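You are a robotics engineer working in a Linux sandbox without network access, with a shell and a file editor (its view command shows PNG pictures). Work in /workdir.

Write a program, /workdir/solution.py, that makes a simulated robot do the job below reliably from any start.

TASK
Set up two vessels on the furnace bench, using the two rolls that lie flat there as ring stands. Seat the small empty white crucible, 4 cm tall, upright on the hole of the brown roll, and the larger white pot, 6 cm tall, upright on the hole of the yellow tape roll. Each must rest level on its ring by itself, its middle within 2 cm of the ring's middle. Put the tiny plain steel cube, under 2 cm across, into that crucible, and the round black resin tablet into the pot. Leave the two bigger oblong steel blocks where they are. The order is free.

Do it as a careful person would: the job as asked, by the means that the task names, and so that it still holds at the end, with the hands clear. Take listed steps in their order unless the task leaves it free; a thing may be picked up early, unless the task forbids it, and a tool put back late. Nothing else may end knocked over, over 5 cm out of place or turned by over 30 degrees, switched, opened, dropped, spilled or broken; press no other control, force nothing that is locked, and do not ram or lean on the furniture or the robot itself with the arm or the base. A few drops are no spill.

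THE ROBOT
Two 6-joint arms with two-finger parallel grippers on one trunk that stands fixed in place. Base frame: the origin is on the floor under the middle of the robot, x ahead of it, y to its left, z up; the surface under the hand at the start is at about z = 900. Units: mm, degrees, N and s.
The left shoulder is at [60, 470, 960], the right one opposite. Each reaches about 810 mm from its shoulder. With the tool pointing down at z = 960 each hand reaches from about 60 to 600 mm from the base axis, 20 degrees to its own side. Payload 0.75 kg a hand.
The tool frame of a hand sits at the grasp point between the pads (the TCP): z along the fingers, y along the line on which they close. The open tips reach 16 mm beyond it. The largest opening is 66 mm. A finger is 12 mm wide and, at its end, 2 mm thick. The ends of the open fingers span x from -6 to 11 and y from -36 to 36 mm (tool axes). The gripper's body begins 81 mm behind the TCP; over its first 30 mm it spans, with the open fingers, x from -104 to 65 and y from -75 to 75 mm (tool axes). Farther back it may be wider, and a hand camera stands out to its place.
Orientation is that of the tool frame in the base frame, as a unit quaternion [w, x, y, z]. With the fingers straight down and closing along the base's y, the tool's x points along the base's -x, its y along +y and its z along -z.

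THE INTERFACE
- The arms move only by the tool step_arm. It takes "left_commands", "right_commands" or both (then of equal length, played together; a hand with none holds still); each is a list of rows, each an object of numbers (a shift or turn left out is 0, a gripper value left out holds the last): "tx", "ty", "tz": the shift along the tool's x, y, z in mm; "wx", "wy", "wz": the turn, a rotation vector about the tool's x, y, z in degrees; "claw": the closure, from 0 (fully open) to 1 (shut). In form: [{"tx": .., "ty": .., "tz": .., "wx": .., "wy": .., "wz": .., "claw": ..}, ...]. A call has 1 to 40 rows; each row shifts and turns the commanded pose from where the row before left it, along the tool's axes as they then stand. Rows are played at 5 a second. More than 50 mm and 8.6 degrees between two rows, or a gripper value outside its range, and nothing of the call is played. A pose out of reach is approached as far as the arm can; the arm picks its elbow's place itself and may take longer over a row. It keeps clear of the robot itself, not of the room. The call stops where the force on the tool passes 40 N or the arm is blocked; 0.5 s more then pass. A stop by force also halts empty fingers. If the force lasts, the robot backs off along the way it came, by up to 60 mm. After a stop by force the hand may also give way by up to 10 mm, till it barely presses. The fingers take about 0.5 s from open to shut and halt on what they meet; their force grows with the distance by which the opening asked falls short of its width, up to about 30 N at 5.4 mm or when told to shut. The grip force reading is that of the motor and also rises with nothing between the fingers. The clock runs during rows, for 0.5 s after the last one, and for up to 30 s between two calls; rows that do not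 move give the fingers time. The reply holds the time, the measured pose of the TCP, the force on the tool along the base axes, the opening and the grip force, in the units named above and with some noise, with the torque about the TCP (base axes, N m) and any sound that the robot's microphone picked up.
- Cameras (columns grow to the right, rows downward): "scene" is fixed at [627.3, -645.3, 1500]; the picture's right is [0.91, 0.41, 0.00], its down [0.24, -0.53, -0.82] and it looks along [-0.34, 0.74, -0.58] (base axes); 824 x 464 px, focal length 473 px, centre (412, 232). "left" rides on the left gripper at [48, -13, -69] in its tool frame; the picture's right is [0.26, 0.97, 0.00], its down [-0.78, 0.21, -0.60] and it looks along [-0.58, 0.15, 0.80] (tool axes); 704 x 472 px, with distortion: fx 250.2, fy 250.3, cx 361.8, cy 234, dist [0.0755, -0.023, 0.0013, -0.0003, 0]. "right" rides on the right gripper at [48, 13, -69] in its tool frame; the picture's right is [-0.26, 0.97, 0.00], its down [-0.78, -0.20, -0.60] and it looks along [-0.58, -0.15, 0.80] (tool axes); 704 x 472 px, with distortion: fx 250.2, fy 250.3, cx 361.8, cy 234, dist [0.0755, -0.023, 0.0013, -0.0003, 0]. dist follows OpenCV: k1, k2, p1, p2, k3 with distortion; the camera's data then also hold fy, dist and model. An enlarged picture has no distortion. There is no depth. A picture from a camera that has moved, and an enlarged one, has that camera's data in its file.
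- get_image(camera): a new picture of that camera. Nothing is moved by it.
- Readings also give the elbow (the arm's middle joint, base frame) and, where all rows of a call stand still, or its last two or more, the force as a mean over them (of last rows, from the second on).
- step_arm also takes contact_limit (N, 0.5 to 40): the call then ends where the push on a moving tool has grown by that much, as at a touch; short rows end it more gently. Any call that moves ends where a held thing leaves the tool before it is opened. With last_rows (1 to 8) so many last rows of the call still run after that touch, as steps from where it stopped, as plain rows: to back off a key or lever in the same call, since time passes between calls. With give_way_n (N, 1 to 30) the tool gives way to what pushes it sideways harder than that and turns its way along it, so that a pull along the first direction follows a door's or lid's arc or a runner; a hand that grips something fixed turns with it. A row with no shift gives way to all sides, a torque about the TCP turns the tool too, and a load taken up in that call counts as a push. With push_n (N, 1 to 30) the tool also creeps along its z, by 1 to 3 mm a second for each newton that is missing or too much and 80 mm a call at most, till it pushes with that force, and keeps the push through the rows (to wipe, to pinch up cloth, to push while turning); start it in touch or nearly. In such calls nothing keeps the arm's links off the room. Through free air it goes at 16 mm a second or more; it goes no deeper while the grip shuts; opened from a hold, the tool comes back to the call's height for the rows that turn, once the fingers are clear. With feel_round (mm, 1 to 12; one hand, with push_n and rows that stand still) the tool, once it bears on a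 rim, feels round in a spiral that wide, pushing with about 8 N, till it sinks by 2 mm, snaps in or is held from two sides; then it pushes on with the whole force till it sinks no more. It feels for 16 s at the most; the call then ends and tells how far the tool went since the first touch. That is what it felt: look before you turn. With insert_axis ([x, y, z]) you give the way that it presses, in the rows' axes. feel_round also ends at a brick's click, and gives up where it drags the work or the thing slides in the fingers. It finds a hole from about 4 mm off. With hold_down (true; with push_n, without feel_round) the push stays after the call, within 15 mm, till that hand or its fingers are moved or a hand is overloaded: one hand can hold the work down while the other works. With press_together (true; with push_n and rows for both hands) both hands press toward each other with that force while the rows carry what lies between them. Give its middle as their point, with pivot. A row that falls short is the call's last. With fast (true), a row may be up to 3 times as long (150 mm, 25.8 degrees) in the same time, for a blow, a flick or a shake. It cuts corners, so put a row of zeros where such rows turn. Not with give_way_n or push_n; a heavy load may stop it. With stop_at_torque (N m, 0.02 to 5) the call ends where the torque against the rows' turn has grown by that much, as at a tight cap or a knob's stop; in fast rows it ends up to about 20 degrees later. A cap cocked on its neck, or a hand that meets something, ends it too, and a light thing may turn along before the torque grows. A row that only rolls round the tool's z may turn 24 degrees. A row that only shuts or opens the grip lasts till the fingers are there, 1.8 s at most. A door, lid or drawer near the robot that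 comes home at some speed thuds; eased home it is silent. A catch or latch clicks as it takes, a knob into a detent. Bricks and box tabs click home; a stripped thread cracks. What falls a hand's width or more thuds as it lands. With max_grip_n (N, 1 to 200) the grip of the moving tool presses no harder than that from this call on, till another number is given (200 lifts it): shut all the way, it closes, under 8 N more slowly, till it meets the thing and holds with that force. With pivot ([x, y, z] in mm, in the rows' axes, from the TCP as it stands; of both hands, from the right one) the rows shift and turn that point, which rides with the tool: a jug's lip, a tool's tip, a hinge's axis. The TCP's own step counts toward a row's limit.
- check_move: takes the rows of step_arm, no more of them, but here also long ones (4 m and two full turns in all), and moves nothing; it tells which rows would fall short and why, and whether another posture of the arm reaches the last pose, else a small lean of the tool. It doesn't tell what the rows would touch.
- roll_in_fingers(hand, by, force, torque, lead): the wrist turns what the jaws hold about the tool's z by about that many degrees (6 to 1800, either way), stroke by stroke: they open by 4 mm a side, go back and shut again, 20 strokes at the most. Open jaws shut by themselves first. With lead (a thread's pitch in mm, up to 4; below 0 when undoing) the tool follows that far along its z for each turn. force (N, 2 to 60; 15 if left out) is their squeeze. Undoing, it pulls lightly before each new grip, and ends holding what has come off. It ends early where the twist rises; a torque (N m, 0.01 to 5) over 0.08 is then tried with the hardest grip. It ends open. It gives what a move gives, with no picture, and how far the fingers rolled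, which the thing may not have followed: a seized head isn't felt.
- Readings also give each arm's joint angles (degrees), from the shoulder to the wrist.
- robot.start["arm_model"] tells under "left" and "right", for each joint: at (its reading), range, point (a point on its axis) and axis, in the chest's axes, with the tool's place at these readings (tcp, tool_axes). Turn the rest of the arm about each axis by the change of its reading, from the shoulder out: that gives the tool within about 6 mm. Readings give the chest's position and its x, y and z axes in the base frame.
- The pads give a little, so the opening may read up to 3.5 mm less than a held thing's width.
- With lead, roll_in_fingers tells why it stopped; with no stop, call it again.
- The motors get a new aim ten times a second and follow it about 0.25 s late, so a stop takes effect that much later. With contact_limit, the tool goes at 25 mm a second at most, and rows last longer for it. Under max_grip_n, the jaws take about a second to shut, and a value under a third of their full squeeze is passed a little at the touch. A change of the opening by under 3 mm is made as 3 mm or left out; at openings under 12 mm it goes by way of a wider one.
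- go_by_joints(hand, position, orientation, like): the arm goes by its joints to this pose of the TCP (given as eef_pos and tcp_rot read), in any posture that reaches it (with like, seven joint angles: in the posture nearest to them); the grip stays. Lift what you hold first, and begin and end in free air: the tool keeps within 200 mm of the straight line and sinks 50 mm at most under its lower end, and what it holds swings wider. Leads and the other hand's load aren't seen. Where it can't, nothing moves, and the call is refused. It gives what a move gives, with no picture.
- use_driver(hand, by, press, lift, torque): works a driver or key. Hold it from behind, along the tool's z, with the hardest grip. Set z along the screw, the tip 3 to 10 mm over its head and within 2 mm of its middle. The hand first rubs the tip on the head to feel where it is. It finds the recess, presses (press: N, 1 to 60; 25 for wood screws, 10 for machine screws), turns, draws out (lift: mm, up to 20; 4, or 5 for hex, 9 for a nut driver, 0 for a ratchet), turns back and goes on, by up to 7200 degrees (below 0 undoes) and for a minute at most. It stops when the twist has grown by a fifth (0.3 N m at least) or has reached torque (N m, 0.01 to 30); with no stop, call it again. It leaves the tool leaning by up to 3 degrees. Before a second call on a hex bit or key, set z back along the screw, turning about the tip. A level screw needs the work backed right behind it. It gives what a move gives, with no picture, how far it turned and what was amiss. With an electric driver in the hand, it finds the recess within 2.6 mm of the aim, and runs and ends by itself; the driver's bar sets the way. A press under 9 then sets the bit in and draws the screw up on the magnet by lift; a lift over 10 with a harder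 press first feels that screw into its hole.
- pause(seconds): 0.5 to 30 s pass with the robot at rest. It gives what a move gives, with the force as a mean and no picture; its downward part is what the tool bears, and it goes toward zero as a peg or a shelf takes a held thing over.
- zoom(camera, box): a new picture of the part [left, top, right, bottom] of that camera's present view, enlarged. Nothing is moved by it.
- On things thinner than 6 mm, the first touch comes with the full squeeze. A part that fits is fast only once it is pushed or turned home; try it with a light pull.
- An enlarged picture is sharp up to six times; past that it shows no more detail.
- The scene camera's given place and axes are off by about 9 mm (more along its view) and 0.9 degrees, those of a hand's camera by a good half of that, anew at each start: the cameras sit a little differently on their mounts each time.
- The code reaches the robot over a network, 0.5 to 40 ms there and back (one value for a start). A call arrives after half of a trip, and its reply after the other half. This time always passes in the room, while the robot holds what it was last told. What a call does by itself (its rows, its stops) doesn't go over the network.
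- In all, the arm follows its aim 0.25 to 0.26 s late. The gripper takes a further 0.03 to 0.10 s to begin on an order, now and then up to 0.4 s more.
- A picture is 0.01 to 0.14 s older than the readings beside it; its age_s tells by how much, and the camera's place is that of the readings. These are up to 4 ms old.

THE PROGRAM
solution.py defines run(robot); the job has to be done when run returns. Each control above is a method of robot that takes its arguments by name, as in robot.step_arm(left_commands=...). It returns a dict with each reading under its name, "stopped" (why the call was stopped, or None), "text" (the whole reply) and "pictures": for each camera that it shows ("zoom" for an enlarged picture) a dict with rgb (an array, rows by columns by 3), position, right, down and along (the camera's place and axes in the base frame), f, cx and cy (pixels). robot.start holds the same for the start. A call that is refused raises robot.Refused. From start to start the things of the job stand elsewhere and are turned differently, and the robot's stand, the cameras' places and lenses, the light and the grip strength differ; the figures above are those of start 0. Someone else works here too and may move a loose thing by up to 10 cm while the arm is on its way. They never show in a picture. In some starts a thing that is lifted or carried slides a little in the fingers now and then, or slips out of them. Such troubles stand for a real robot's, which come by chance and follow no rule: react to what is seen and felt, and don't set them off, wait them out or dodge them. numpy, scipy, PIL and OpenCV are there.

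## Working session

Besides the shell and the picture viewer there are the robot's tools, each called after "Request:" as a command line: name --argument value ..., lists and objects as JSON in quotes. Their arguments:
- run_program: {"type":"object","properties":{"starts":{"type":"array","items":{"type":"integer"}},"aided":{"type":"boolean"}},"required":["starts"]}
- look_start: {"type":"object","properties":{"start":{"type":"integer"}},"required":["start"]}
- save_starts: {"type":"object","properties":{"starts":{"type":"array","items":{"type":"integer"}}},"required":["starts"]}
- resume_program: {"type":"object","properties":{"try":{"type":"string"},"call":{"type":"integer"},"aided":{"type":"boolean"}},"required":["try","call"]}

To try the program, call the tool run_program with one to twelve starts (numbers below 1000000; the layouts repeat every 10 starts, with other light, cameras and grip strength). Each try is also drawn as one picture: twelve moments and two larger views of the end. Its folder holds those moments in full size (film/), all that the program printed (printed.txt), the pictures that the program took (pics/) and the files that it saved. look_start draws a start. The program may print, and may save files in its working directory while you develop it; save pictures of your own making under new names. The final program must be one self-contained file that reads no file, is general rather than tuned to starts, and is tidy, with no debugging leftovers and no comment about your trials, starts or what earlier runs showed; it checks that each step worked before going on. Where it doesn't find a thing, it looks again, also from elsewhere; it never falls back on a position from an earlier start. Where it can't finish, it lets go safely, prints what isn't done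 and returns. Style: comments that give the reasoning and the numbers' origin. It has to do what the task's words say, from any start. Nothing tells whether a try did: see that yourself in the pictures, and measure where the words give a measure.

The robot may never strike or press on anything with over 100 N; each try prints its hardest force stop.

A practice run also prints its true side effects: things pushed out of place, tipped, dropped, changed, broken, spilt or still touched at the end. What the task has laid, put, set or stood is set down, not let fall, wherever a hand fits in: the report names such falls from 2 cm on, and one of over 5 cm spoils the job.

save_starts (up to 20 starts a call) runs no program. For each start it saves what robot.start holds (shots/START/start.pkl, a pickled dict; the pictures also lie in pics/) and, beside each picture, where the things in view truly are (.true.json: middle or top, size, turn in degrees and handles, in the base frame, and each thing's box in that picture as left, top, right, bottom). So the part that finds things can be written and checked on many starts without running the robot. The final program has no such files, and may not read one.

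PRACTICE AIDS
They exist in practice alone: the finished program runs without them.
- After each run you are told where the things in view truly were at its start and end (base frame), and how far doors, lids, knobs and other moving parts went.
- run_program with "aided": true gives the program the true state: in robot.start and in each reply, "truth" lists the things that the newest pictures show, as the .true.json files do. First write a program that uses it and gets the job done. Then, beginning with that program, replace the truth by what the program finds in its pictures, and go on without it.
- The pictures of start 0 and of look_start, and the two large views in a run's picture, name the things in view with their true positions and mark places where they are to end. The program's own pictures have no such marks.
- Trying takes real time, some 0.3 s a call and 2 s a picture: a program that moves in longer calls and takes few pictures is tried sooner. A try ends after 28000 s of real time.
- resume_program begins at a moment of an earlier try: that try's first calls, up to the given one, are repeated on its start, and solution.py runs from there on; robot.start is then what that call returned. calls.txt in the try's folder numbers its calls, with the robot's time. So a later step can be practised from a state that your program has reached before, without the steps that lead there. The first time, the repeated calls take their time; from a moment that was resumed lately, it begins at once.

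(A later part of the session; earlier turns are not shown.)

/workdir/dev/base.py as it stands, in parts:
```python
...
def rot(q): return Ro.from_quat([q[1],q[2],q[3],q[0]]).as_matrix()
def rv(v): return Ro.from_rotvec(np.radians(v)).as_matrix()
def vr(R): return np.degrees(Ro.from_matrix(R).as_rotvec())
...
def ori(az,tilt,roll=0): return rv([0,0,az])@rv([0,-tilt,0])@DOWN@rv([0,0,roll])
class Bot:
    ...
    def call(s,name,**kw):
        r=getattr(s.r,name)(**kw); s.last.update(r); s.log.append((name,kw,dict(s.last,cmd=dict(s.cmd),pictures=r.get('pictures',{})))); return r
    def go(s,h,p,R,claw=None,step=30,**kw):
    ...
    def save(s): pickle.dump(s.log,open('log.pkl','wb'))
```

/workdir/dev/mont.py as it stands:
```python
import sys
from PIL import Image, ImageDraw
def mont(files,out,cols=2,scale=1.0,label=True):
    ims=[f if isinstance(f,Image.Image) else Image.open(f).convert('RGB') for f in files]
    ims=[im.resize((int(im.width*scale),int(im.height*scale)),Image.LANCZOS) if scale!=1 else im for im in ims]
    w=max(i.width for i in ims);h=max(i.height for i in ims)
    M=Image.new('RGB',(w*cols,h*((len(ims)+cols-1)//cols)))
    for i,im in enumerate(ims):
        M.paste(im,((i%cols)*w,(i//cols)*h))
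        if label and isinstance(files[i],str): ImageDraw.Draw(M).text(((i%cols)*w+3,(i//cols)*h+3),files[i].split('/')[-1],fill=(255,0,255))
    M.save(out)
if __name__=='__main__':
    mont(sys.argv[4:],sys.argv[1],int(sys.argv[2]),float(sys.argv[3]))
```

View /workdir/v/m.png

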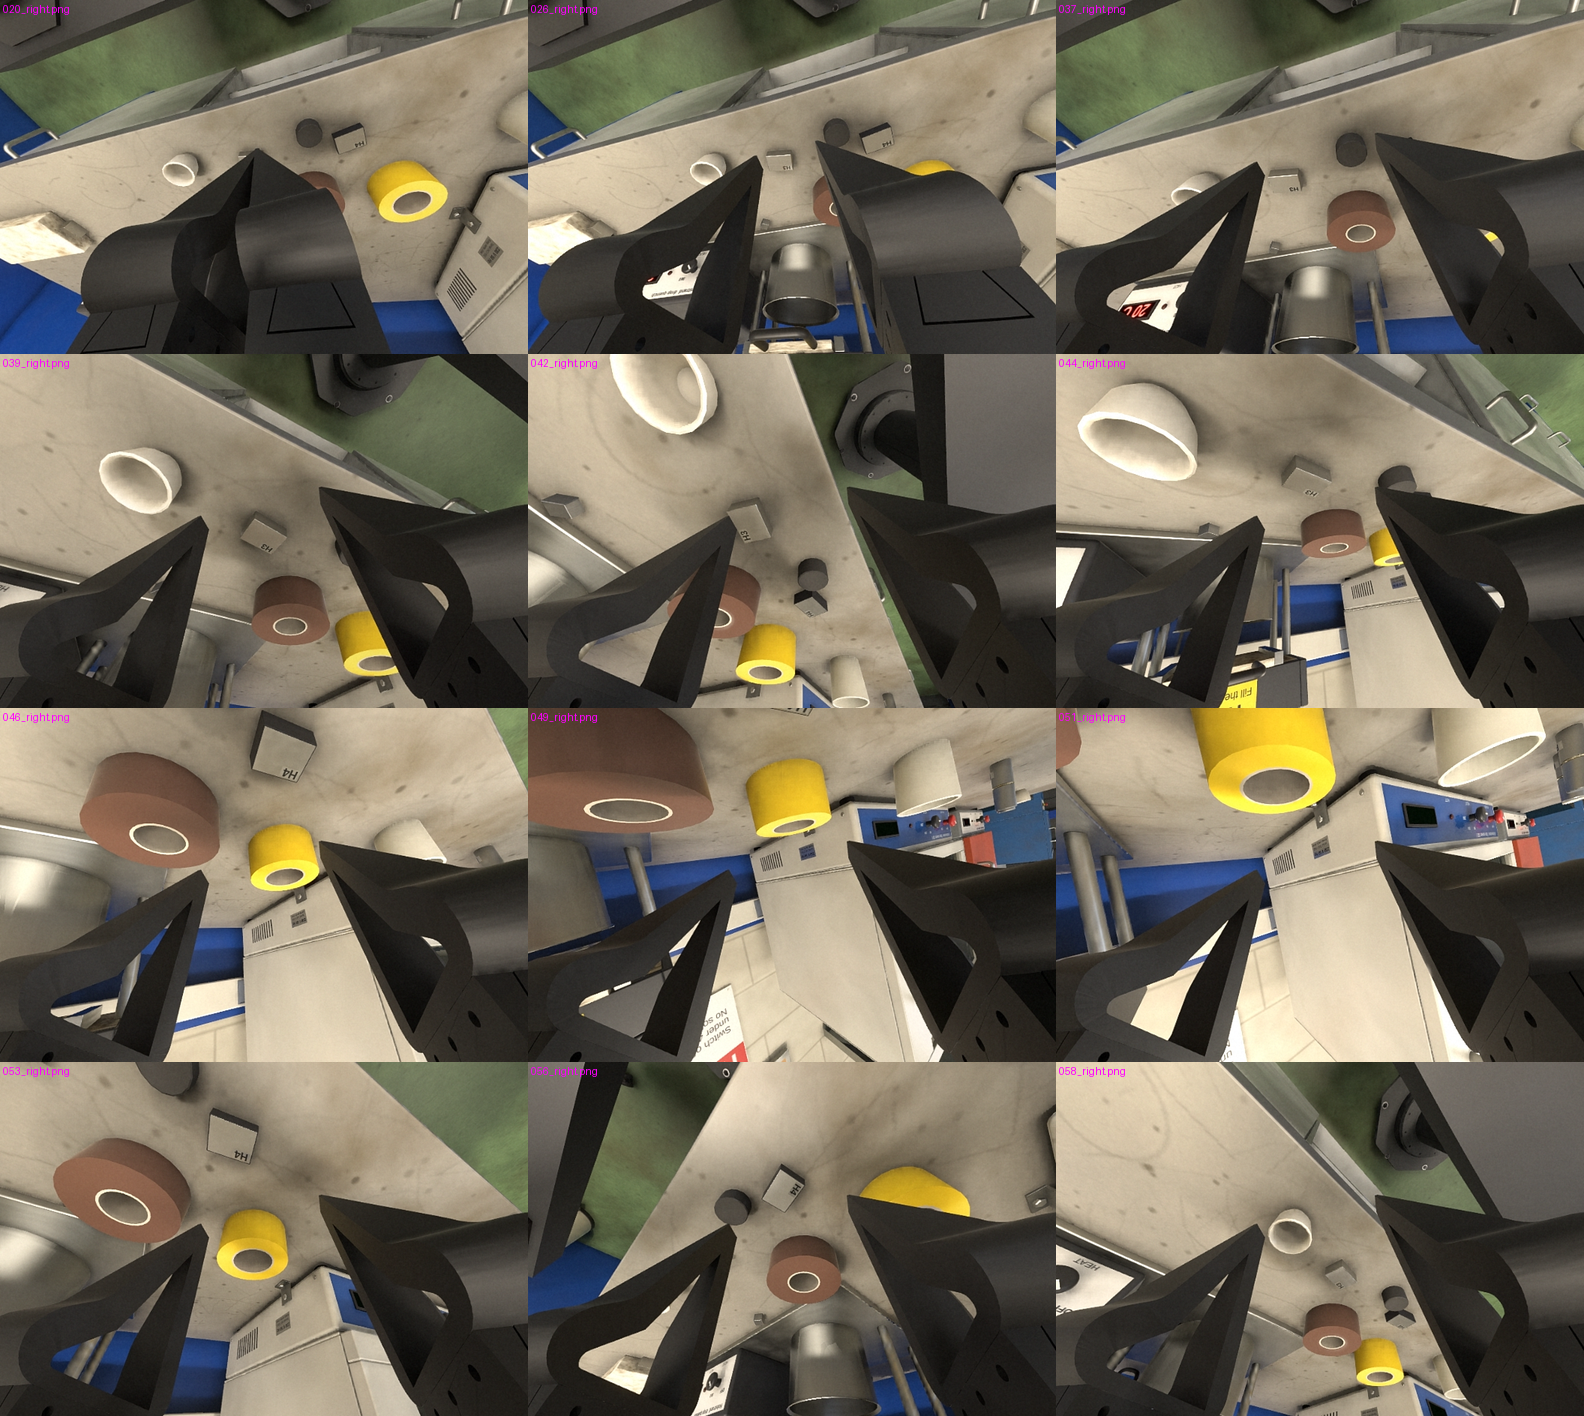

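```bash
cd /workdir; cat > dev/vis0.py <<'EOF'
import sys; sys.path.insert(0,'/workdir/dev')
from base import *
from scipy.optimize import least_squares
def circle(r,z,n=32):
    a=np.arange(n)*2*np.pi/n
    return np.c_[r*np.cos(a),r*np.sin(a),np.full(n,float(z))]
def rect(x0,x1,y0,y1,z): return np.array([[x0,y0,z],[x1,y0,z],[x1,y1,z],[x0,y1,z]],float)
class Solid:
    def __init__(s,rings,marks=(),pitch=1.0):
        rings=np.array(rings,float); m,n=rings.shape[:2]; s.corners=rings.reshape(-1,3); mid=s.corners.mean(0)
        faces=[rings[0]]+[np.array([rings[k,i],rings[k,(i+1)%n],rings[k+1,(i+1)%n],rings[k+1,i]]) for k in range(m-1) for i in range(n)]+[rings[-1]]
        N=np.array([np.cross(f-f.mean(0),np.roll(f,-1,0)-f.mean(0)).sum(0) for f in faces]); N/=np.linalg.norm(N,axis=1)[:,None]
        C=np.array([f.mean(0) for f in faces]); N*=np.sign(((C-mid)*N).sum(1))[:,None]
        s.N=N; s.D=(N*C).sum(1); top=len(faces)-1
        side=lambda k,i: 0 if k<0 else top if k==m-1 else 1+k*n+i%n
        E=[(rings[k,i],rings[k,(i+1)%n],side(k-1,i),side(k,i),k) for k in range(m) for i in range(n)]
        E+=[(rings[k,i],rings[k+1,i],side(k,i-1),side(k,i),50+k) for k in range(m-1) for i in range(n)]
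        E+=[(a,b,top,top,100+j) for j,mk in enumerate(marks) for a,b in zip(mk,np.roll(mk,-1,0))]
        P=[];T=[];F=[];L=[];G=[]
        for a,b,f,g,tag in E:
            l=np.linalg.norm(b-a); k=max(1,int(round(l/pitch)))
            for t in (np.arange(k)+.5)/k: P.append(a+t*(b-a));T.append((b-a)/k);F.append((f,g));G.append(tag)
        s.P,s.T,s.F,s.G=map(np.array,(P,T,F,G))
        s.sharp=((N[s.F[:,0]]*N[s.F[:,1]]).sum(1)<0.7)|(s.F[:,0]==s.F[:,1])
    def visible(s,eye):
        f=(s.N@eye>s.D)[s.F]
        return np.flatnonzero((f[:,0]!=f[:,1])|(s.sharp&f[:,0]))
    def hides(s,eye,X,grow=0.):
        a=s.N@eye-s.D-grow; b=X@s.N.T-s.D-grow
        with np.errstate(all='ignore'): t=a/(a-b)
        tin=np.where((a>0)&(b<=0),t,0).max(1); tout=np.where((a<=0)&(b>0),t,1).min(1)
        return (tin<tout)&~((a>0)&(b>0)).any(1)
def lathe(prof,marks=(),n=32,pitch=0.7): return Solid([circle(r,z,n) for r,z in prof],[circle(r,prof[-1][1],n) for r in marks],pitch)
def box(x0,x1,y0,y1,z0,z1,pitch=0.7): return Solid([rect(x0,x1,y0,y1,z0),rect(x0,x1,y0,y1,z1)],pitch=pitch)
class View:
    def __init__(s,c):
        s.c=c; s.rgb=c['rgb']; s.h,s.w=s.rgb.shape[:2]
        M=np.array([c['right'],c['down'],c['along']]).T; u,_,v=np.linalg.svd(M); s.R=s.R0=u@v; s.p=s.p0=np.array(c['position'],float)
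        s.f=np.array([c['f'],c.get('fy',c['f'])]); s.cc=np.array([c['cx'],c['cy']]); s.dist=c.get('dist',np.zeros(5))
        s.img=cv2.GaussianBlur(np.log(s.rgb.astype(np.float32)+25),(0,0),0.8)
    def pix(s,d):
        z=np.maximum(d[...,2],1e-3); x=np.clip(d[...,0]/z,-1.9,1.9); y=np.clip(d[...,1]/z,-1.9,1.9)
        k1,k2,p1,p2=s.dist[:4]; r2=np.minimum(x*x+y*y,3.2); g=1+k1*r2+k2*r2*r2
        return np.stack([x*g+2*p1*x*y+p2*(r2+2*x*x), y*g+p1*(r2+2*y*y)+2*p2*x*y],-1)*s.f+s.cc+OFF
    def project(s,X): return s.pix((X-s.p)@s.R)
    def sample(s,U):
        U=U.astype(np.float32); return cv2.remap(s.img,U[...,0],U[...,1],cv2.INTER_LINEAR,borderMode=cv2.BORDER_REPLICATE)
    def outline(s,solid,R,t,gap=3.):
        i=solid.visible((s.p-t)@R); X=solid.P[i]@R.T+t
        u=s.project(X); d=s.project(X+solid.T[i]@R.T)-u; l=np.linalg.norm(d,axis=1)+1e-9
        ok=((X-s.p)@s.R[:,2]>10)&(u[:,0]>3)&(u[:,1]>3)&(u[:,0]<s.w-4)&(u[:,1]<s.h-4)
        ok&=np.diff(np.floor(np.cumsum(l*ok)/gap),prepend=0)>0
        return i[ok],X[ok],u[ok],np.c_[d[ok,1],-d[ok,0]]/l[ok,None]
    def profile(s,u,n,L):
        k=np.arange(-L-1,L+2.); tg=np.c_[-n[:,1],n[:,0]]
        U=u[:,None]+k[None,:,None]*n[:,None]
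        I=sum(s.sample(U+j*tg[:,None]) for j in(-1,0,1))/3
        return (I[:,2:]-I[:,:-2])/2
    def match(s,u,n,L,pol=None):
        g=s.profile(u,n,L+1); m=np.sqrt((g**2).mean(2))
        if pol is not None: m=m*(g.mean(2)*pol[:,None]>=0)
        c=m[:,1:-1]; peak=(c>=m[:,:-2])&(c>m[:,2:]); k=np.arange(-L,L+1)
        j=np.argmax(peak*np.sqrt(c)*np.exp(-(k/(0.8*L))**2),1); r=np.arange(len(u))
        a,b,c=m[r,j],m[r,j+1],m[r,j+2]
        off=k[j]+np.clip(0.5*(a-c)/np.minimum(a-2*b+c,-1e-9),-.5,.5)
        return off,b*peak[r,j]
OFF=0.0
def shapes(q=None):
    return {'crucible':lathe([(13,0),(18,9),(21.3,22),(22.8,40)],[19.5]),'emery cloth roll':lathe([(50,0),(50,40)],[21,19]),'dosing pot':lathe([(28,0),(32,60)],[29]),
     'tape roll':lathe([(45,0),(45,50)],[24]),'resin tablet':lathe([(18,0),(18,22)]),'steel section':box(-9,9,-8,8,0,14),'steel test block':box(-20,20,-15,15,0,16)}
SH=shapes()
def placed(truth): return [(t['name'],SH[t['name']],rv([0,0,t['yaw']]),np.array(t['centre'][:2]+[900.])) for t in truth if t['name'] in SH]
def collect(v,things,dark=None):
    out=[]
    for k,(nm,so,R,t) in enumerate(things):
        i,X,u,n=v.outline(so,R,t)
        ok=np.ones(len(i),bool)
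        for j,(_,s2,R2,t2) in enumerate(things):
            if j!=k and len(i): ok&=~s2.hides((v.p-t2)@R2,(X-t2)@R2,1.)
        if dark is not None and len(i): ok&=dark[u[:,1].astype(int),u[:,0].astype(int)]==0
        out.append((np.full(ok.sum(),k),i[ok],X[ok],u[ok],n[ok]))
    return [np.concatenate(a) for a in zip(*out)]
def fingermask(v):
    m=(cv2.GaussianBlur(v.rgb.max(2),(0,0),1)<62).astype(np.uint8); m=cv2.morphologyEx(m,cv2.MORPH_OPEN,np.ones((5,5)))
    n,lab=cv2.connectedComponents(m); keep=set(lab[-1])|set(lab[250:,0])|set(lab[200:,-1]); keep.discard(0)
    return cv2.dilate(np.isin(lab,list(keep)).astype(np.uint8),np.ones((7,7)))
def localise(v,things,dark,wide=True):
    if wide:
        K,I,X,u,n=collect(v,things,dark); g=[cv2.Sobel(v.img,cv2.CV_32F,1-a,a)/8 for a in(0,1)]
        J=[cv2.GaussianBlur((a*b).mean(2),(0,0),1.5) for a,b in((g[0],g[0]),(g[0],g[1]),(g[1],g[1]))]; J=np.dstack(J)
        if dark is not None: J[dark>0]=0
        best=(-1,);sel=slice(None,None,max(1,len(X)//200)); d=((X-v.p)@v.R)[sel]; nn=n[sel]; W=np.c_[nn[:,0]**2,2*nn[:,0]*nn[:,1],nn[:,1]**2]
        G=np.array([[a,b,c] for a in np.arange(-7,7.1,.7) for b in np.arange(-7,7.1,.7) for c in np.arange(-6,6.1,1.5)]); Rs=rv(G)
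        U=v.pix(np.einsum('nj,gjk->gnk',d,Rs)).astype(np.float32)
        S=np.sqrt(np.maximum((cv2.remap(J,U[...,0],U[...,1],cv2.INTER_LINEAR)*W).sum(2),0)); S=(S/(S+0.03)).mean(1)
        v.R=v.R@Rs[S.argmax()]
    for L,sc in((10,3),(8,2),(6,1.5),(4,1),(3,.5),(2,.4),(2,.3)):
        K,I,X,u,n=collect(v,things,dark); off,m=v.match(u,n,L); w=m/(m+0.02); tgt=u+off[:,None]*n
        p0,R0=v.p,v.R
        def res(x):
            R=rv(x[3:])@R0; e=((v.pix((X-p0-x[:3])@R)-tgt)*n).sum(1)*w
            return np.r_[e,(p0+x[:3]-v.p0)/40*sc,vr(R@v.R0.T)/10*sc]
        x=least_squares(res,np.zeros(6),loss='cauchy',f_scale=sc,max_nfev=8).x; v.p=p0+x[:3]; v.R=rv(x[3:])@R0
    e=res(x)[:-6]; return ((np.abs(off)<1)&(m>0.01)).mean(),len(e)
def overlay(v,things,z=2,dark=None):
    im=cv2.resize(v.rgb,None,fx=z,fy=z,interpolation=cv2.INTER_CUBIC).copy()
    K,I,X,u,n=collect(v,things,dark)
    for a in u: cv2.circle(im,(int(round(((a[0]+.5)*z-.5)*16)),int(round(((a[1]+.5)*z-.5)*16))),12,(255,0,0),-1,cv2.LINE_AA,4)
    return im
EOF
cat > dev/t1.py <<'EOF'
from vis0 import *
from PIL import Image
from mont import mont
ims=[];out=[]
for run in sys.argv[1:]:
    log=pickle.load(open(f'runs/{run}/log.pkl','rb')); th=placed(log[0][2]['truth'])
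    for i,(n,kw,r) in enumerate(log):
        for h in('right',):
          if h in r['pictures']:
            v=View(r['pictures'][h]); dark=fingermask(v); q=localise(v,th,dark); dR=v.R@v.R0.T
            Rt=rot(r[h+'_tcp_rot']); tcp=v.p+dR@(r[h+'_eef_pos']-v.p0)-r[h+'_eef_pos']
            print(i,np.array(r[h+'_joint angles'])[[0,1,3,4,5,6]].round(),'dp',(v.p-v.p0).round(1),'w',vr(dR).round(1),'wtool',(Rt.T@vr(dR)).round(1),'tcp',tcp.round(1),'%.2f %d'%q)
            out.append((run,i,h,v.p,v.R,q)); ims.append(Image.fromarray(overlay(v,th,2,dark)))
pickle.dump(out,open('v/poses.pkl','wb'))
mont([ims[k] for k in(7,9,10,12)],'v/m.png',2,0.65)
EOF
time python3 dev/t1.py 003_start4 004_start3
```

```text
0 [ 49.  -0.  74.   0. 107.  49.] dp [-3.9 11.2  2.5] w [-0.9 -1.  -0.9] wtool [ 0.9 -1.   0.9] tcp [-2.9  9.3  3.6] 0.83 417
17 [52.  5. 77.  0. 99. 52.] dp [-3.9 10.2  2.3] w [-0.9 -1.  -0.7] wtool [ 0.9 -0.9  0.7] tcp [-3.   8.6  3.4] 0.85 523
20 [52.  5. 77.  0. 99. 52.] dp [-3.7  9.7  2.3] w [-0.8 -0.9 -0.7] wtool [ 0.8 -0.9  0.7] tcp [-2.8  8.2  3.3] 0.63 656
23 [52.  5. 77.  0. 99. 52.] dp [-4.6 10.9  2.1] w [-0.9 -1.1 -0.7] wtool [ 0.9 -1.1  0.7] tcp [-3.5  9.1  3.3] 0.56 657
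26 [52.  5. 77. -0. 98. 52.] dp [-5.3 10.5  1.5] w [-0.9 -1.2 -0.7] wtool [ 0.9 -1.2  0.7] tcp [-4.   8.8  2.8] 0.72 486
29 [52.  5. 77. -0. 99. 52.] dp [-4.5 10.3  1.7] w [-0.9 -1.2 -0.7] wtool [ 0.9 -1.1  0.7] tcp [-3.3  8.6  2.8] 0.79 349
32 [53.  8. 85.  0. 87. 53.] dp [-4.4  9.5  2.4] w [-0.9 -1.  -0.5] wtool [ 0.9 -1.   0.5] tcp [-3.3  8.   3.5] 0.78 450
34 [ 40.   0. 103.   0.  78.  -0.] dp [-8.5  3.8  3.9] w [-1.1 -0.8 -0.4] wtool [1.4 0.1 0.4] tcp [-7.3  2.2  4.2] 0.84 657
36 [ 39.   0. 103.   0.  78. -41.] dp [-6.5 -0.9  1.4] w [-0.7 -1.  -0.3] wtool [1.1 0.5 0.3] tcp [-5.1 -1.9  1.2] 0.60 845
38 [ 39. -18. 125.   1.  43.  -2.] dp [-9.5  1.6  1.1] w [-0.5 -0.1 -0.1] wtool [ 0.4  0.2 -0.1] tcp [-9.3  1.1  0.9] 0.80 727
40 [48.  9. 92. -2. 49.  4.] dp [-11.    2.2  -0. ] w [-0.7 -0.7 -0.3] wtool [ 1.   0.  -0.3] tcp [-10.4   1.5   0.2] 0.77 761
42 [ 49.   2. 116. -46.   4.  47.] dp [-12.4   2.6  -3.5] w [-0.4 -0.2  0.7] wtool [-0.4  0.2 -0.7] tcp [-13.    3.5  -3.7] 0.80 782
44 [ 50.  16.  90. -14.  19.  16.] dp [-12.    3.3  -2.7] w [-0.7 -0.3  0.2] wtool [ 0.3  0.2 -0.7] tcp [-12.1   3.5  -2.9] 0.78 575
46 [53. 28. 56. -1. 86.  8.] dp [-9.8  4.1  2.3] w [-0.9 -0.9 -0.7] wtool [1.4 0.  0.5] tcp [-8.5  2.5  2.6] 0.80 693
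48 [ 53.  40.  34.   0. 106.  82.] dp [ 0.9 13.7  2.2] w [-1.1 -0.8 -1.1] wtool [ 0.5 -1.2  1.1] tcp [ 1.2 11.7  3.4] 0.80 502
50 [ 27. -16. 114.   0.  83. -33.] dp [-8.7 -0.1  6.3] w [-1.3 -0.5 -0.4] wtool [1.1 0.9 0.4] tcp [-7.8 -1.9  5.8] 0.86 623
52 [ 26. -16. 114.   1.  83.  26.] dp [-3.9  7.8  3.3] w [-0.8 -0.6 -0.4] wtool [ 0.8 -0.6  0.4] tcp [-3.3  6.5  3.9] 0.59 411
54 [53.  8. 86.  0. 86. 52.] dp [-4.1  9.3  2.9] w [-0.9 -1.  -0.5] wtool [ 0.9 -1.   0.5] tcp [-3.1  7.8  3.9] 0.80 441Traceback (most recent call last):
  File "/workdir/dev/t1.py", line 6, in <module>
    log=pickle.load(open(f'runs/{run}/log.pkl','rb')); th=placed(log[0][2]['truth'])
                    ~~~~^^^^^^^^^^^^^^^^^^^^^^^^^^^^
FileNotFoundError: [Errno 2] No such file or directory: 'runs/004_start3/log.pkl'

real	0m6.519s
user	0m5.323s
sys	0m0.729s
```

View /workdir/v/m.png

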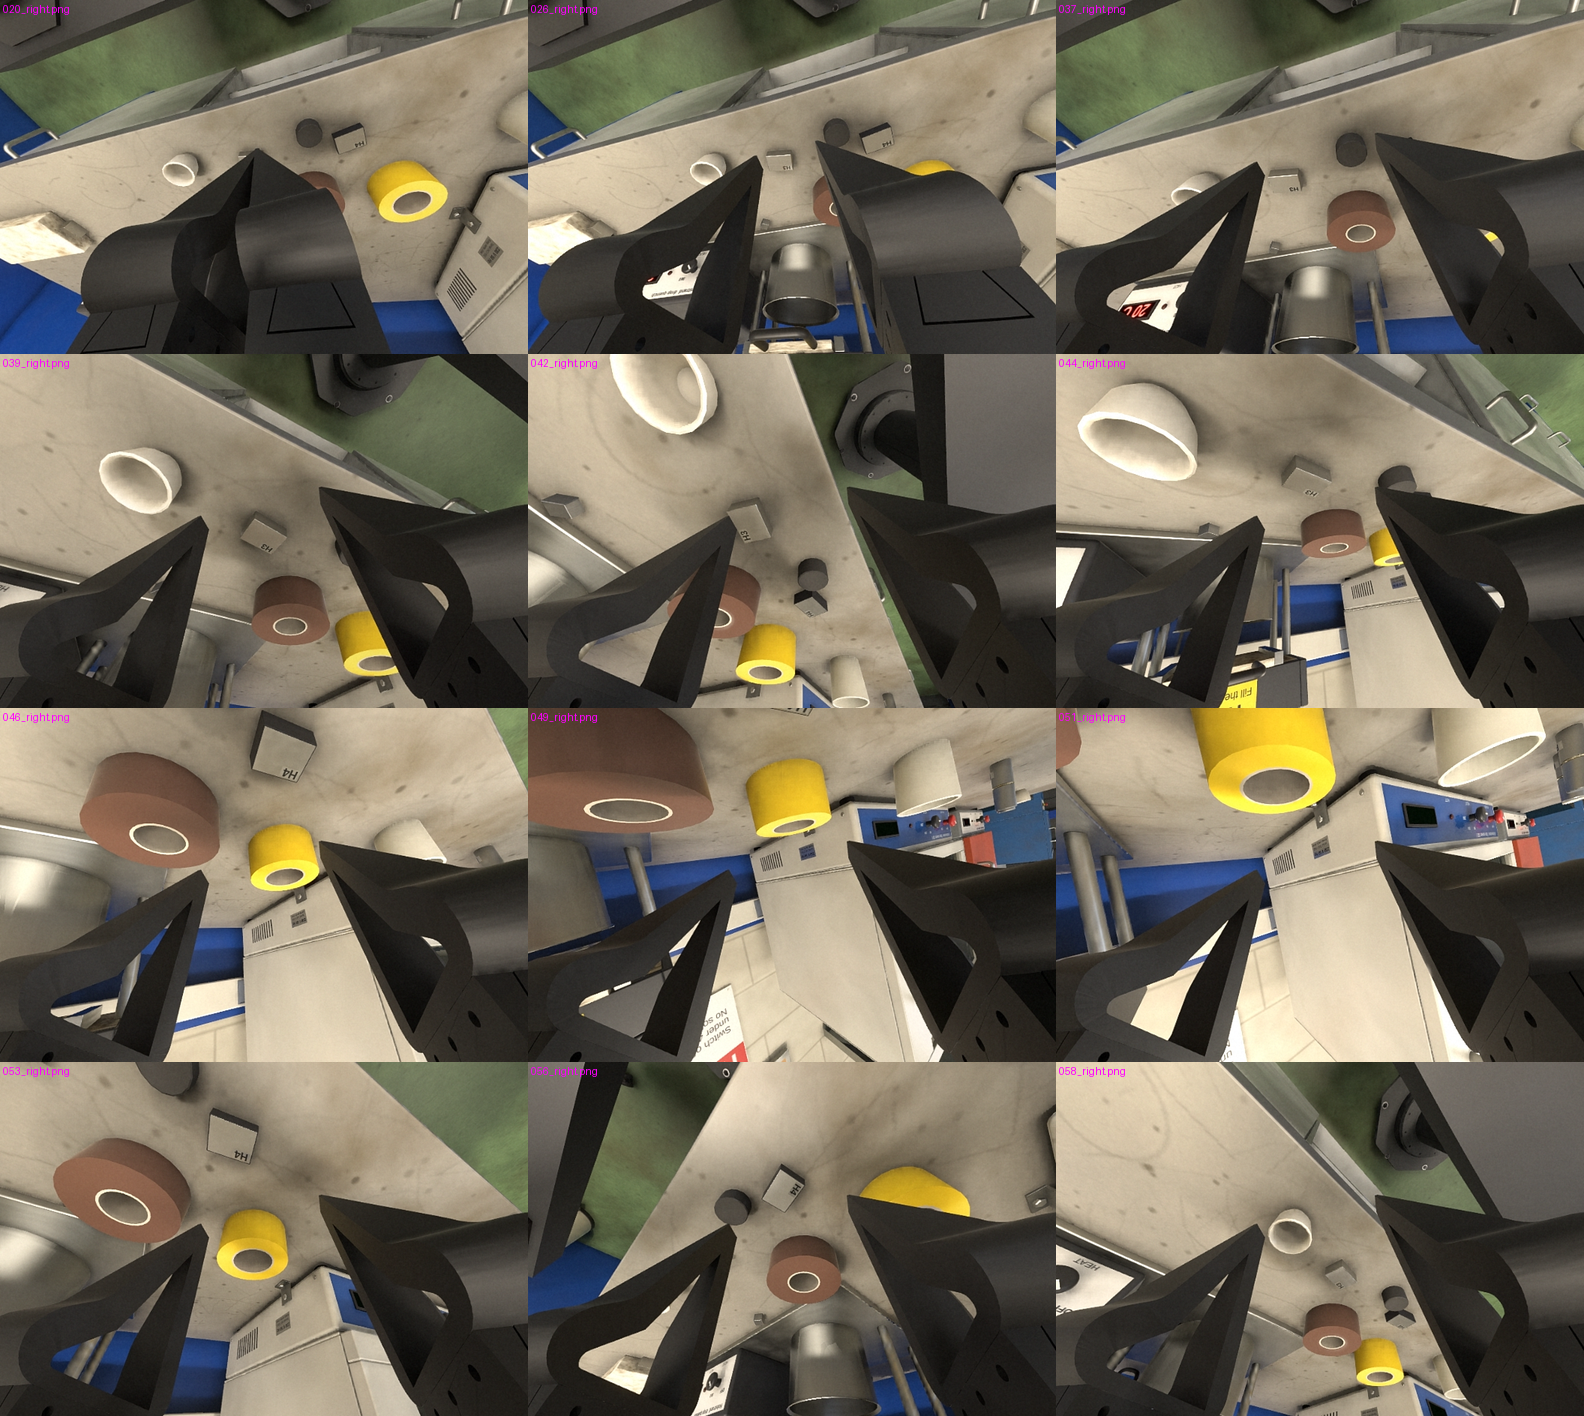

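```bash
cd /workdir; ls runs; sed -i 's/^OFF=0.0/OFF=-0.5/' dev/vis0.py; python3 dev/t1.py 003_start4 003_start3 | tail -18
cat > dev/t2.py <<'EOF'
from vis0 import *
def fk(m,q):
    R=np.eye(3);t=np.zeros(3)
    for i in (0,1,3,4,5,6):
        a=np.array(m['axis'][i]);a/=np.linalg.norm(a);p=np.array(m['point'][i]);Q=rv(a*(q[i]-m['at'][i]))
        t=t+R@(p-Q@p);R=R@Q
    u,_,v=np.linalg.svd(np.array(m['tool_axes']).T)
    return R@m['tcp']+t+[0,0,960],R@u@v
P=pickle.load(open('v/poses.pkl','rb'))
for run,h in sorted({(p[0],p[2]) for p in P}):
    log=pickle.load(open(f'runs/{run}/log.pkl','rb')); m=log[0][2]['arm_model'][h]
    D=[]
    for _,i,hh,p,R,q in P:
        if _!=run or hh!=h or q[0]<0.5: continue
        r=log[i][2]; v=View(r['pictures'][h]); qq=np.array(r[h+'_joint angles']); Rt=rot(r[h+'_tcp_rot']); pt=np.array(r[h+'_eef_pos'])
        D.append((qq,pt,Rt,Rt.T@(v.p0-pt),Rt.T@v.R0,p,R))
    print(run,h,'fk-read',np.abs([fk(m,d[0])[0]-d[1] for d in D]).max(0))
    def res(x,mode):
        o=[]
        for q,pt,Rt,c,Rc,p,R in D:
            dq=np.insert(x[:6],2,0); a,A=fk(m,q); b,B=fk(m,q+dq)
            dR=B@A.T; R2=dR@Rt; p2=pt+(b-a)+x[12:15]*mode+R2@(c+x[6:9])
            o+=[p2-p,vr(R2@rv(x[9:12])@Rc@R.T)*4]
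        return np.r_[np.concatenate(o),x[:6]/5,x[6:9]/10,x[9:12]/1,x[12:]/10]
    for mode in(0,1):
        s=least_squares(res,np.zeros(15),args=(mode,)); e=s.fun[:-15].reshape(-1,6); print(s.x, 'rms',np.sqrt((e**2).mean(0))/[1,1,1,4,4,4])
EOF
python3 dev/t2.py
```

```text
002_start1
003_start3
003_start4
0 [ 60.  12.  58.   0. 111.  60.] dp [-10.1   5.8  -3.8] w [-0.8 -2.6  1.3] wtool [ 0.8 -2.6 -1.2] tcp [-6.8  5.9 -1.4] 0.82 305
17 [52.  5. 77.  0. 98. 52.] dp [-7.8  1.6 -3.7] w [-0.9 -2.3  2.1] wtool [ 0.9 -2.3 -2.1] tcp [-4.6  2.3 -1.5] 0.83 458
20 [52.  5. 77.  0. 98. 52.] dp [-7.5  2.1 -2.6] w [-1.  -2.2  2.1] wtool [ 1.  -2.2 -2. ] tcp [-4.5  2.6 -0.5] 0.74 362
23 [52.  5. 77.  0. 98. 52.] dp [-6.5  0.9 -3.3] w [-0.9 -2.1  2.2] wtool [ 0.9 -2.1 -2.1] tcp [-3.5  1.7 -1.3] 0.86 266
26 [52.  5. 77.  0. 98. 52.] dp [-7.9  3.8 -3.3] w [-1.4 -2.4  2. ] wtool [ 1.4 -2.4 -2. ] tcp [-4.6  3.9 -1. ] 0.88 226
29 [52.  5. 77.  0. 98. 52.] dp [-9.4  2.9 -5.2] w [-1.1 -2.8  2. ] wtool [ 1.1 -2.8 -2. ] tcp [-5.7  3.2 -2.6] 0.84 295
32 [53.  7. 85.  0. 87. 53.] dp [-8.5  3.2 -2.4] w [-1.  -2.3  2.2] wtool [ 1.  -2.3 -2.2] tcp [-5.3  3.8 -0.2] 0.86 264
34 [ 40.   0. 102.   0.  78.  -0.] dp [-4.7 -1.9 -0.4] w [-2.2 -2.3  2.9] wtool [ 3.2 -0.4 -2.9] tcp [-3.  -2.2  0.6] 0.85 503
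36 [ 39.   0. 103.   0.  78. -41.] dp [ 1.7 -2.2 -0.2] w [-2.  -2.4  3. ] wtool [ 2.8  1.5 -2.9] tcp [ 2.3 -3.5 -0.8] 0.84 715
38 [ 38. -18. 126.   2.  42.  -2.] dp [-2.4 -1.6 -2.8] w [-2.3 -2.5  3. ] wtool [ 1.5 -0.5 -4.3] tcp [-2.9  0.4 -1.5] 0.82 517
40 [48.  8. 92. -1. 50.  3.] dp [-4.6  0.6 -4.4] w [-2.3 -3.3  2.8] wtool [ 2.  -0.7 -4.4] tcp [-4.9  2.3 -2.7] 0.83 527
42 [ 48.   2. 116. -44.   4.  46.] dp [-7.3  7.   0.2] w [-3.4 -2.4  3.5] wtool [-0.8  0.8 -5.3] tcp [-10.7  11.3  -0.2] 0.76 523
44 [ 50.  16.  90. -13.  19.  16.] dp [-6.5  4.7 -5.1] w [-2.4 -3.5  2.8] wtool [ 0.1 -0.8 -5. ] tcp [-9.1  7.9 -3.2] 0.81 707
46 [53. 27. 57. -2. 85.  8.] dp [-6.1  1.3 -4.2] w [-1.9 -3.   2.1] wtool [ 3.  -0.8 -2.7] tcp [-4.3  1.3 -2.6] 0.80 517
48 [ 53.  40.  34.   0. 106.  82.] dp [-11.3   7.8  -4.9] w [-1.  -2.5  1.6] wtool [-0.4 -2.6 -1.6] tcp [-7.4  7.6 -2.7] 0.85 461
50 [ 26. -16. 113.   1.  83. -34.] dp [-1.1 -4.4  0.8] w [-2.6 -2.1  2.6] wtool [ 3.1  1.2 -2.6] tcp [-0.1 -6.   0.5] 0.88 559
52 [ 26. -16. 114.   1.  83.  25.] dp [-6.  -2.3 -1.9] w [-1.9 -1.6  2.7] wtool [ 2.  -1.6 -2.7] tcp [-3.5 -2.4 -0.2] 0.76 250
54 [53.  7. 86.  0. 86. 53.] dp [-8.   2.9 -2. ] w [-1.  -2.2  2.3] wtool [ 1.  -2.2 -2.3] tcp [-4.9  3.8  0.2] 0.84 269
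003_start3 right fk-read [0.37 0.43 0.68]
[ 1.48  0.02 -0.34 -3.   -0.61 -0.92  6.27  1.13  2.    0.13  0.57 -0.03  0.    0.    0.  ] rms [0.87 1.16 1.5  0.4  0.23 0.15]
[ 0.77  0.73 -0.51 -2.97 -1.18 -1.54  5.03 -0.85  2.47  0.06  0.55 -0.04 -7.83  1.78  4.02] rms [0.75 0.89 1.22 0.32 0.19 0.14]
003_start4 right fk-read [0.46 0.45 0.81]
[ 0.43  0.3  -0.08 -1.26 -0.21  1.02  5.25  7.51 -5.21  0.08  0.16 -0.01  0.    0.    0.  ] rms [0.75 0.86 1.07 0.23 0.18 0.06]
[ 0.31  0.19  0.15 -1.26 -0.32  0.91  5.22  6.75 -5.37  0.05  0.14 -0.   -0.46  1.75  0.35] rms [0.75 0.81 1.07 0.22 0.18 0.06]
```

```bash
cd /workdir; sed -i 's/^        print(h,.cmd.,p,/        if 0: print(h,"cmd",p,/' dev/base.py; cat > solution.py <<'EOF'
import sys; sys.path.insert(0,'/workdir/dev')
from base import *
def run(robot):
    b=Bot(robot)
    def shot(h,box=None):
        b.call('get_image',camera=h)
        if box: b.call('zoom',camera=h,box=box)
    try:
        b.go('right',[400,-500,1000],ori(-5,0))
        for c in (0,0.35,0.7,0.9,0):
            b.go('right',[400,-500,1000],ori(-5,0),claw=c); b.call('pause',seconds=0.5); shot('right',[200,90,560,330])
        b.go('right',[300,-380,1010],ori(25,30))
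        for p,o in [([345,-340,975],(25,30)),([330,-350,950],(25,45)),([370,-330,975],(25,0)),([400,-330,990],(25,-10)),([470,-160,1000],(38,20)),([470,-160,985],(38,45))]:
            b.go('right',p,ori(*o)); shot('right',[200,40,560,280])
        b.go('right',[300,-330,1080],ori(30,10))
        b.go('left',[260,300,1120],ori(-40,10)); shot('left')
        for p,o in [([390,150,1010],(-60,20)),([375,170,990],(-55,45)),([400,100,1020],(-70,0)),([470,20,1000],(-50,35)),([340,60,1020],(-55,0))]:
            b.go('left',p,ori(*o)); shot('left',[170,40,530,280])
        for c in (0,0.35,0.7,0.9,0):
            b.go('left',[380,60,1000],ori(-55,0),claw=c); b.call('pause',seconds=0.5); shot('left',[170,90,530,330])
        # the hands look at each other
        b.go('left',[270,20,1080],ori(-70,50))
        for az,c in((0,0),(-20,0.5),(90,0.5),(60,0.5)):
            b.go('right',[310,-150,1075],ori(az,0),claw=c); shot('left',[230,110,500,380]); shot('right')
    finally: b.save()
EOF
```

```text
(no output)
```

Request:
run_program --starts '[4]' --aided true

```text
start 4: the program ran to its end; ended at 64 s after 95 calls; force stops 0; side effects: none; picture: runs/004_start4/film.png
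truly, at the start (base frame, mm): crucible middle [367.0, -331.0, 920.0], turned 77.0 degrees; emery cloth roll middle [490.0, -144.0, 920.0], turned 77.0 degrees; dosing pot middle [411.0, 138.0, 930.0], turned -137.0 degrees; tape roll middle [500.0, -2.0, 925.0], turned -101.0 degrees; steel section middle [537.0, -311.0, 907.0], turned 143.0 degrees; resin tablet middle [364.0, -131.0, 911.0], turned -86.0 degrees; glued stud pair middle [380.0, 450.0, 938.0], turned 90.0 degrees; curing oven door middle [489.0, 333.0, 1207.0], turned to 0.0 degrees (shut 0.0, open 110.0); steel test block middle [390.0, -226.0, 908.0], turned -100.0 degrees; glued stud pair middle [370.0, 350.0, 938.0], turned 90.0 degrees; curing oven power switch middle [485.0, 519.0, 962.0], turned to 0.0 degrees (shut 0.0, open 90.0); curing oven heat dial middle [485.0, 401.0, 962.0], turned to -0.0 degrees (shut 0.0, open 180.0); steel test block middle [390.0, -76.0, 908.0], turned -80.0 degrees; quench furnace drop gate middle [688.0, -270.0, 1083.0], slid to 0.0 (shut 0.0, open 122.0); quench furnace heat switch middle [555.0, -472.0, 966.0], turned to 0.0 degrees (shut 0.0, open 90.0); quench pot middle [685.0, -270.0, 968.0], turned 90.0 degrees
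truly, at the end (base frame, mm): crucible middle [367.0, -331.0, 920.0], turned 77.0 degrees; emery cloth roll middle [490.0, -144.0, 920.0], turned 77.0 degrees; dosing pot middle [429.0, 90.0, 930.0], turned -137.0 degrees; tape roll middle [500.0, -2.0, 925.0], turned -101.0 degrees; steel section middle [537.0, -311.0, 907.0], turned 143.0 degrees; resin tablet middle [364.0, -131.0, 911.0], turned -86.0 degrees; steel test block middle [390.0, -76.0, 908.0], turned -80.0 degrees; steel test block middle [390.0, -226.0, 908.0], turned -100.0 degrees; glued stud pair middle [370.0, 350.0, 938.0], turned 90.0 degrees; quench furnace drop gate middle [688.0, -270.0, 1083.0], slid to 0.0 (shut 0.0, open 122.0); curing oven door middle [489.0, 333.0, 1207.0], turned to -0.0 degrees (shut 0.0, open 110.0); quench pot middle [685.0, -270.0, 968.0], turned 90.0 degrees; quench furnace heat switch middle [555.0, -472.0, 966.0], turned to 0.0 degrees (shut 0.0, open 90.0); quench furnace lid middle [731.0, -270.0, 1166.0], turned to -0.0 degrees (shut 0.0, open 100.0)
truly, parts that move: curing oven door turns from 0 (shut) to 110 (open) degrees: 0 at the start, 0 to 0 on the way, -0 at the end; curing oven power switch turns from 0 (shut) to 90 (open) degrees: 0 at the start, 0 to 0 on the way, 0 at the end; curing oven heat dial turns from 0 (shut) to 180 (open) degrees: -0 at the start, -0 to -0 on the way, -0 at the end; quench furnace drop gate slides from 0 (shut) to 122 (open) mm: 0 at the start, 0 to 0 on the way, 0 at the end; quench furnace heat switch turns from 0 (shut) to 90 (open) degrees: 0 at the start, 0 to 0 on the way, 0 at the end; quench furnace lid turns from 0 (shut) to 100 (open) degrees: -0 at the start, -0 to -0 on the way, -0 at the end
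```

```bash
cd /workdir; Z=($(ls runs/004_start4/pics/*_zoom.png)); echo ${#Z[@]}; python3 dev/mont.py v/m.png 3 0.75 ${Z[0]} ${Z[2]} ${Z[5]} ${Z[6]} ${Z[7]} ${Z[10]} ${Z[11]} ${Z[12]} ${Z[14]} && python3 dev/mont.py v/m2.png 2 1 ${Z[21]} ${Z[22]} ${Z[23]} ${Z[24]}
```

```text
25
```

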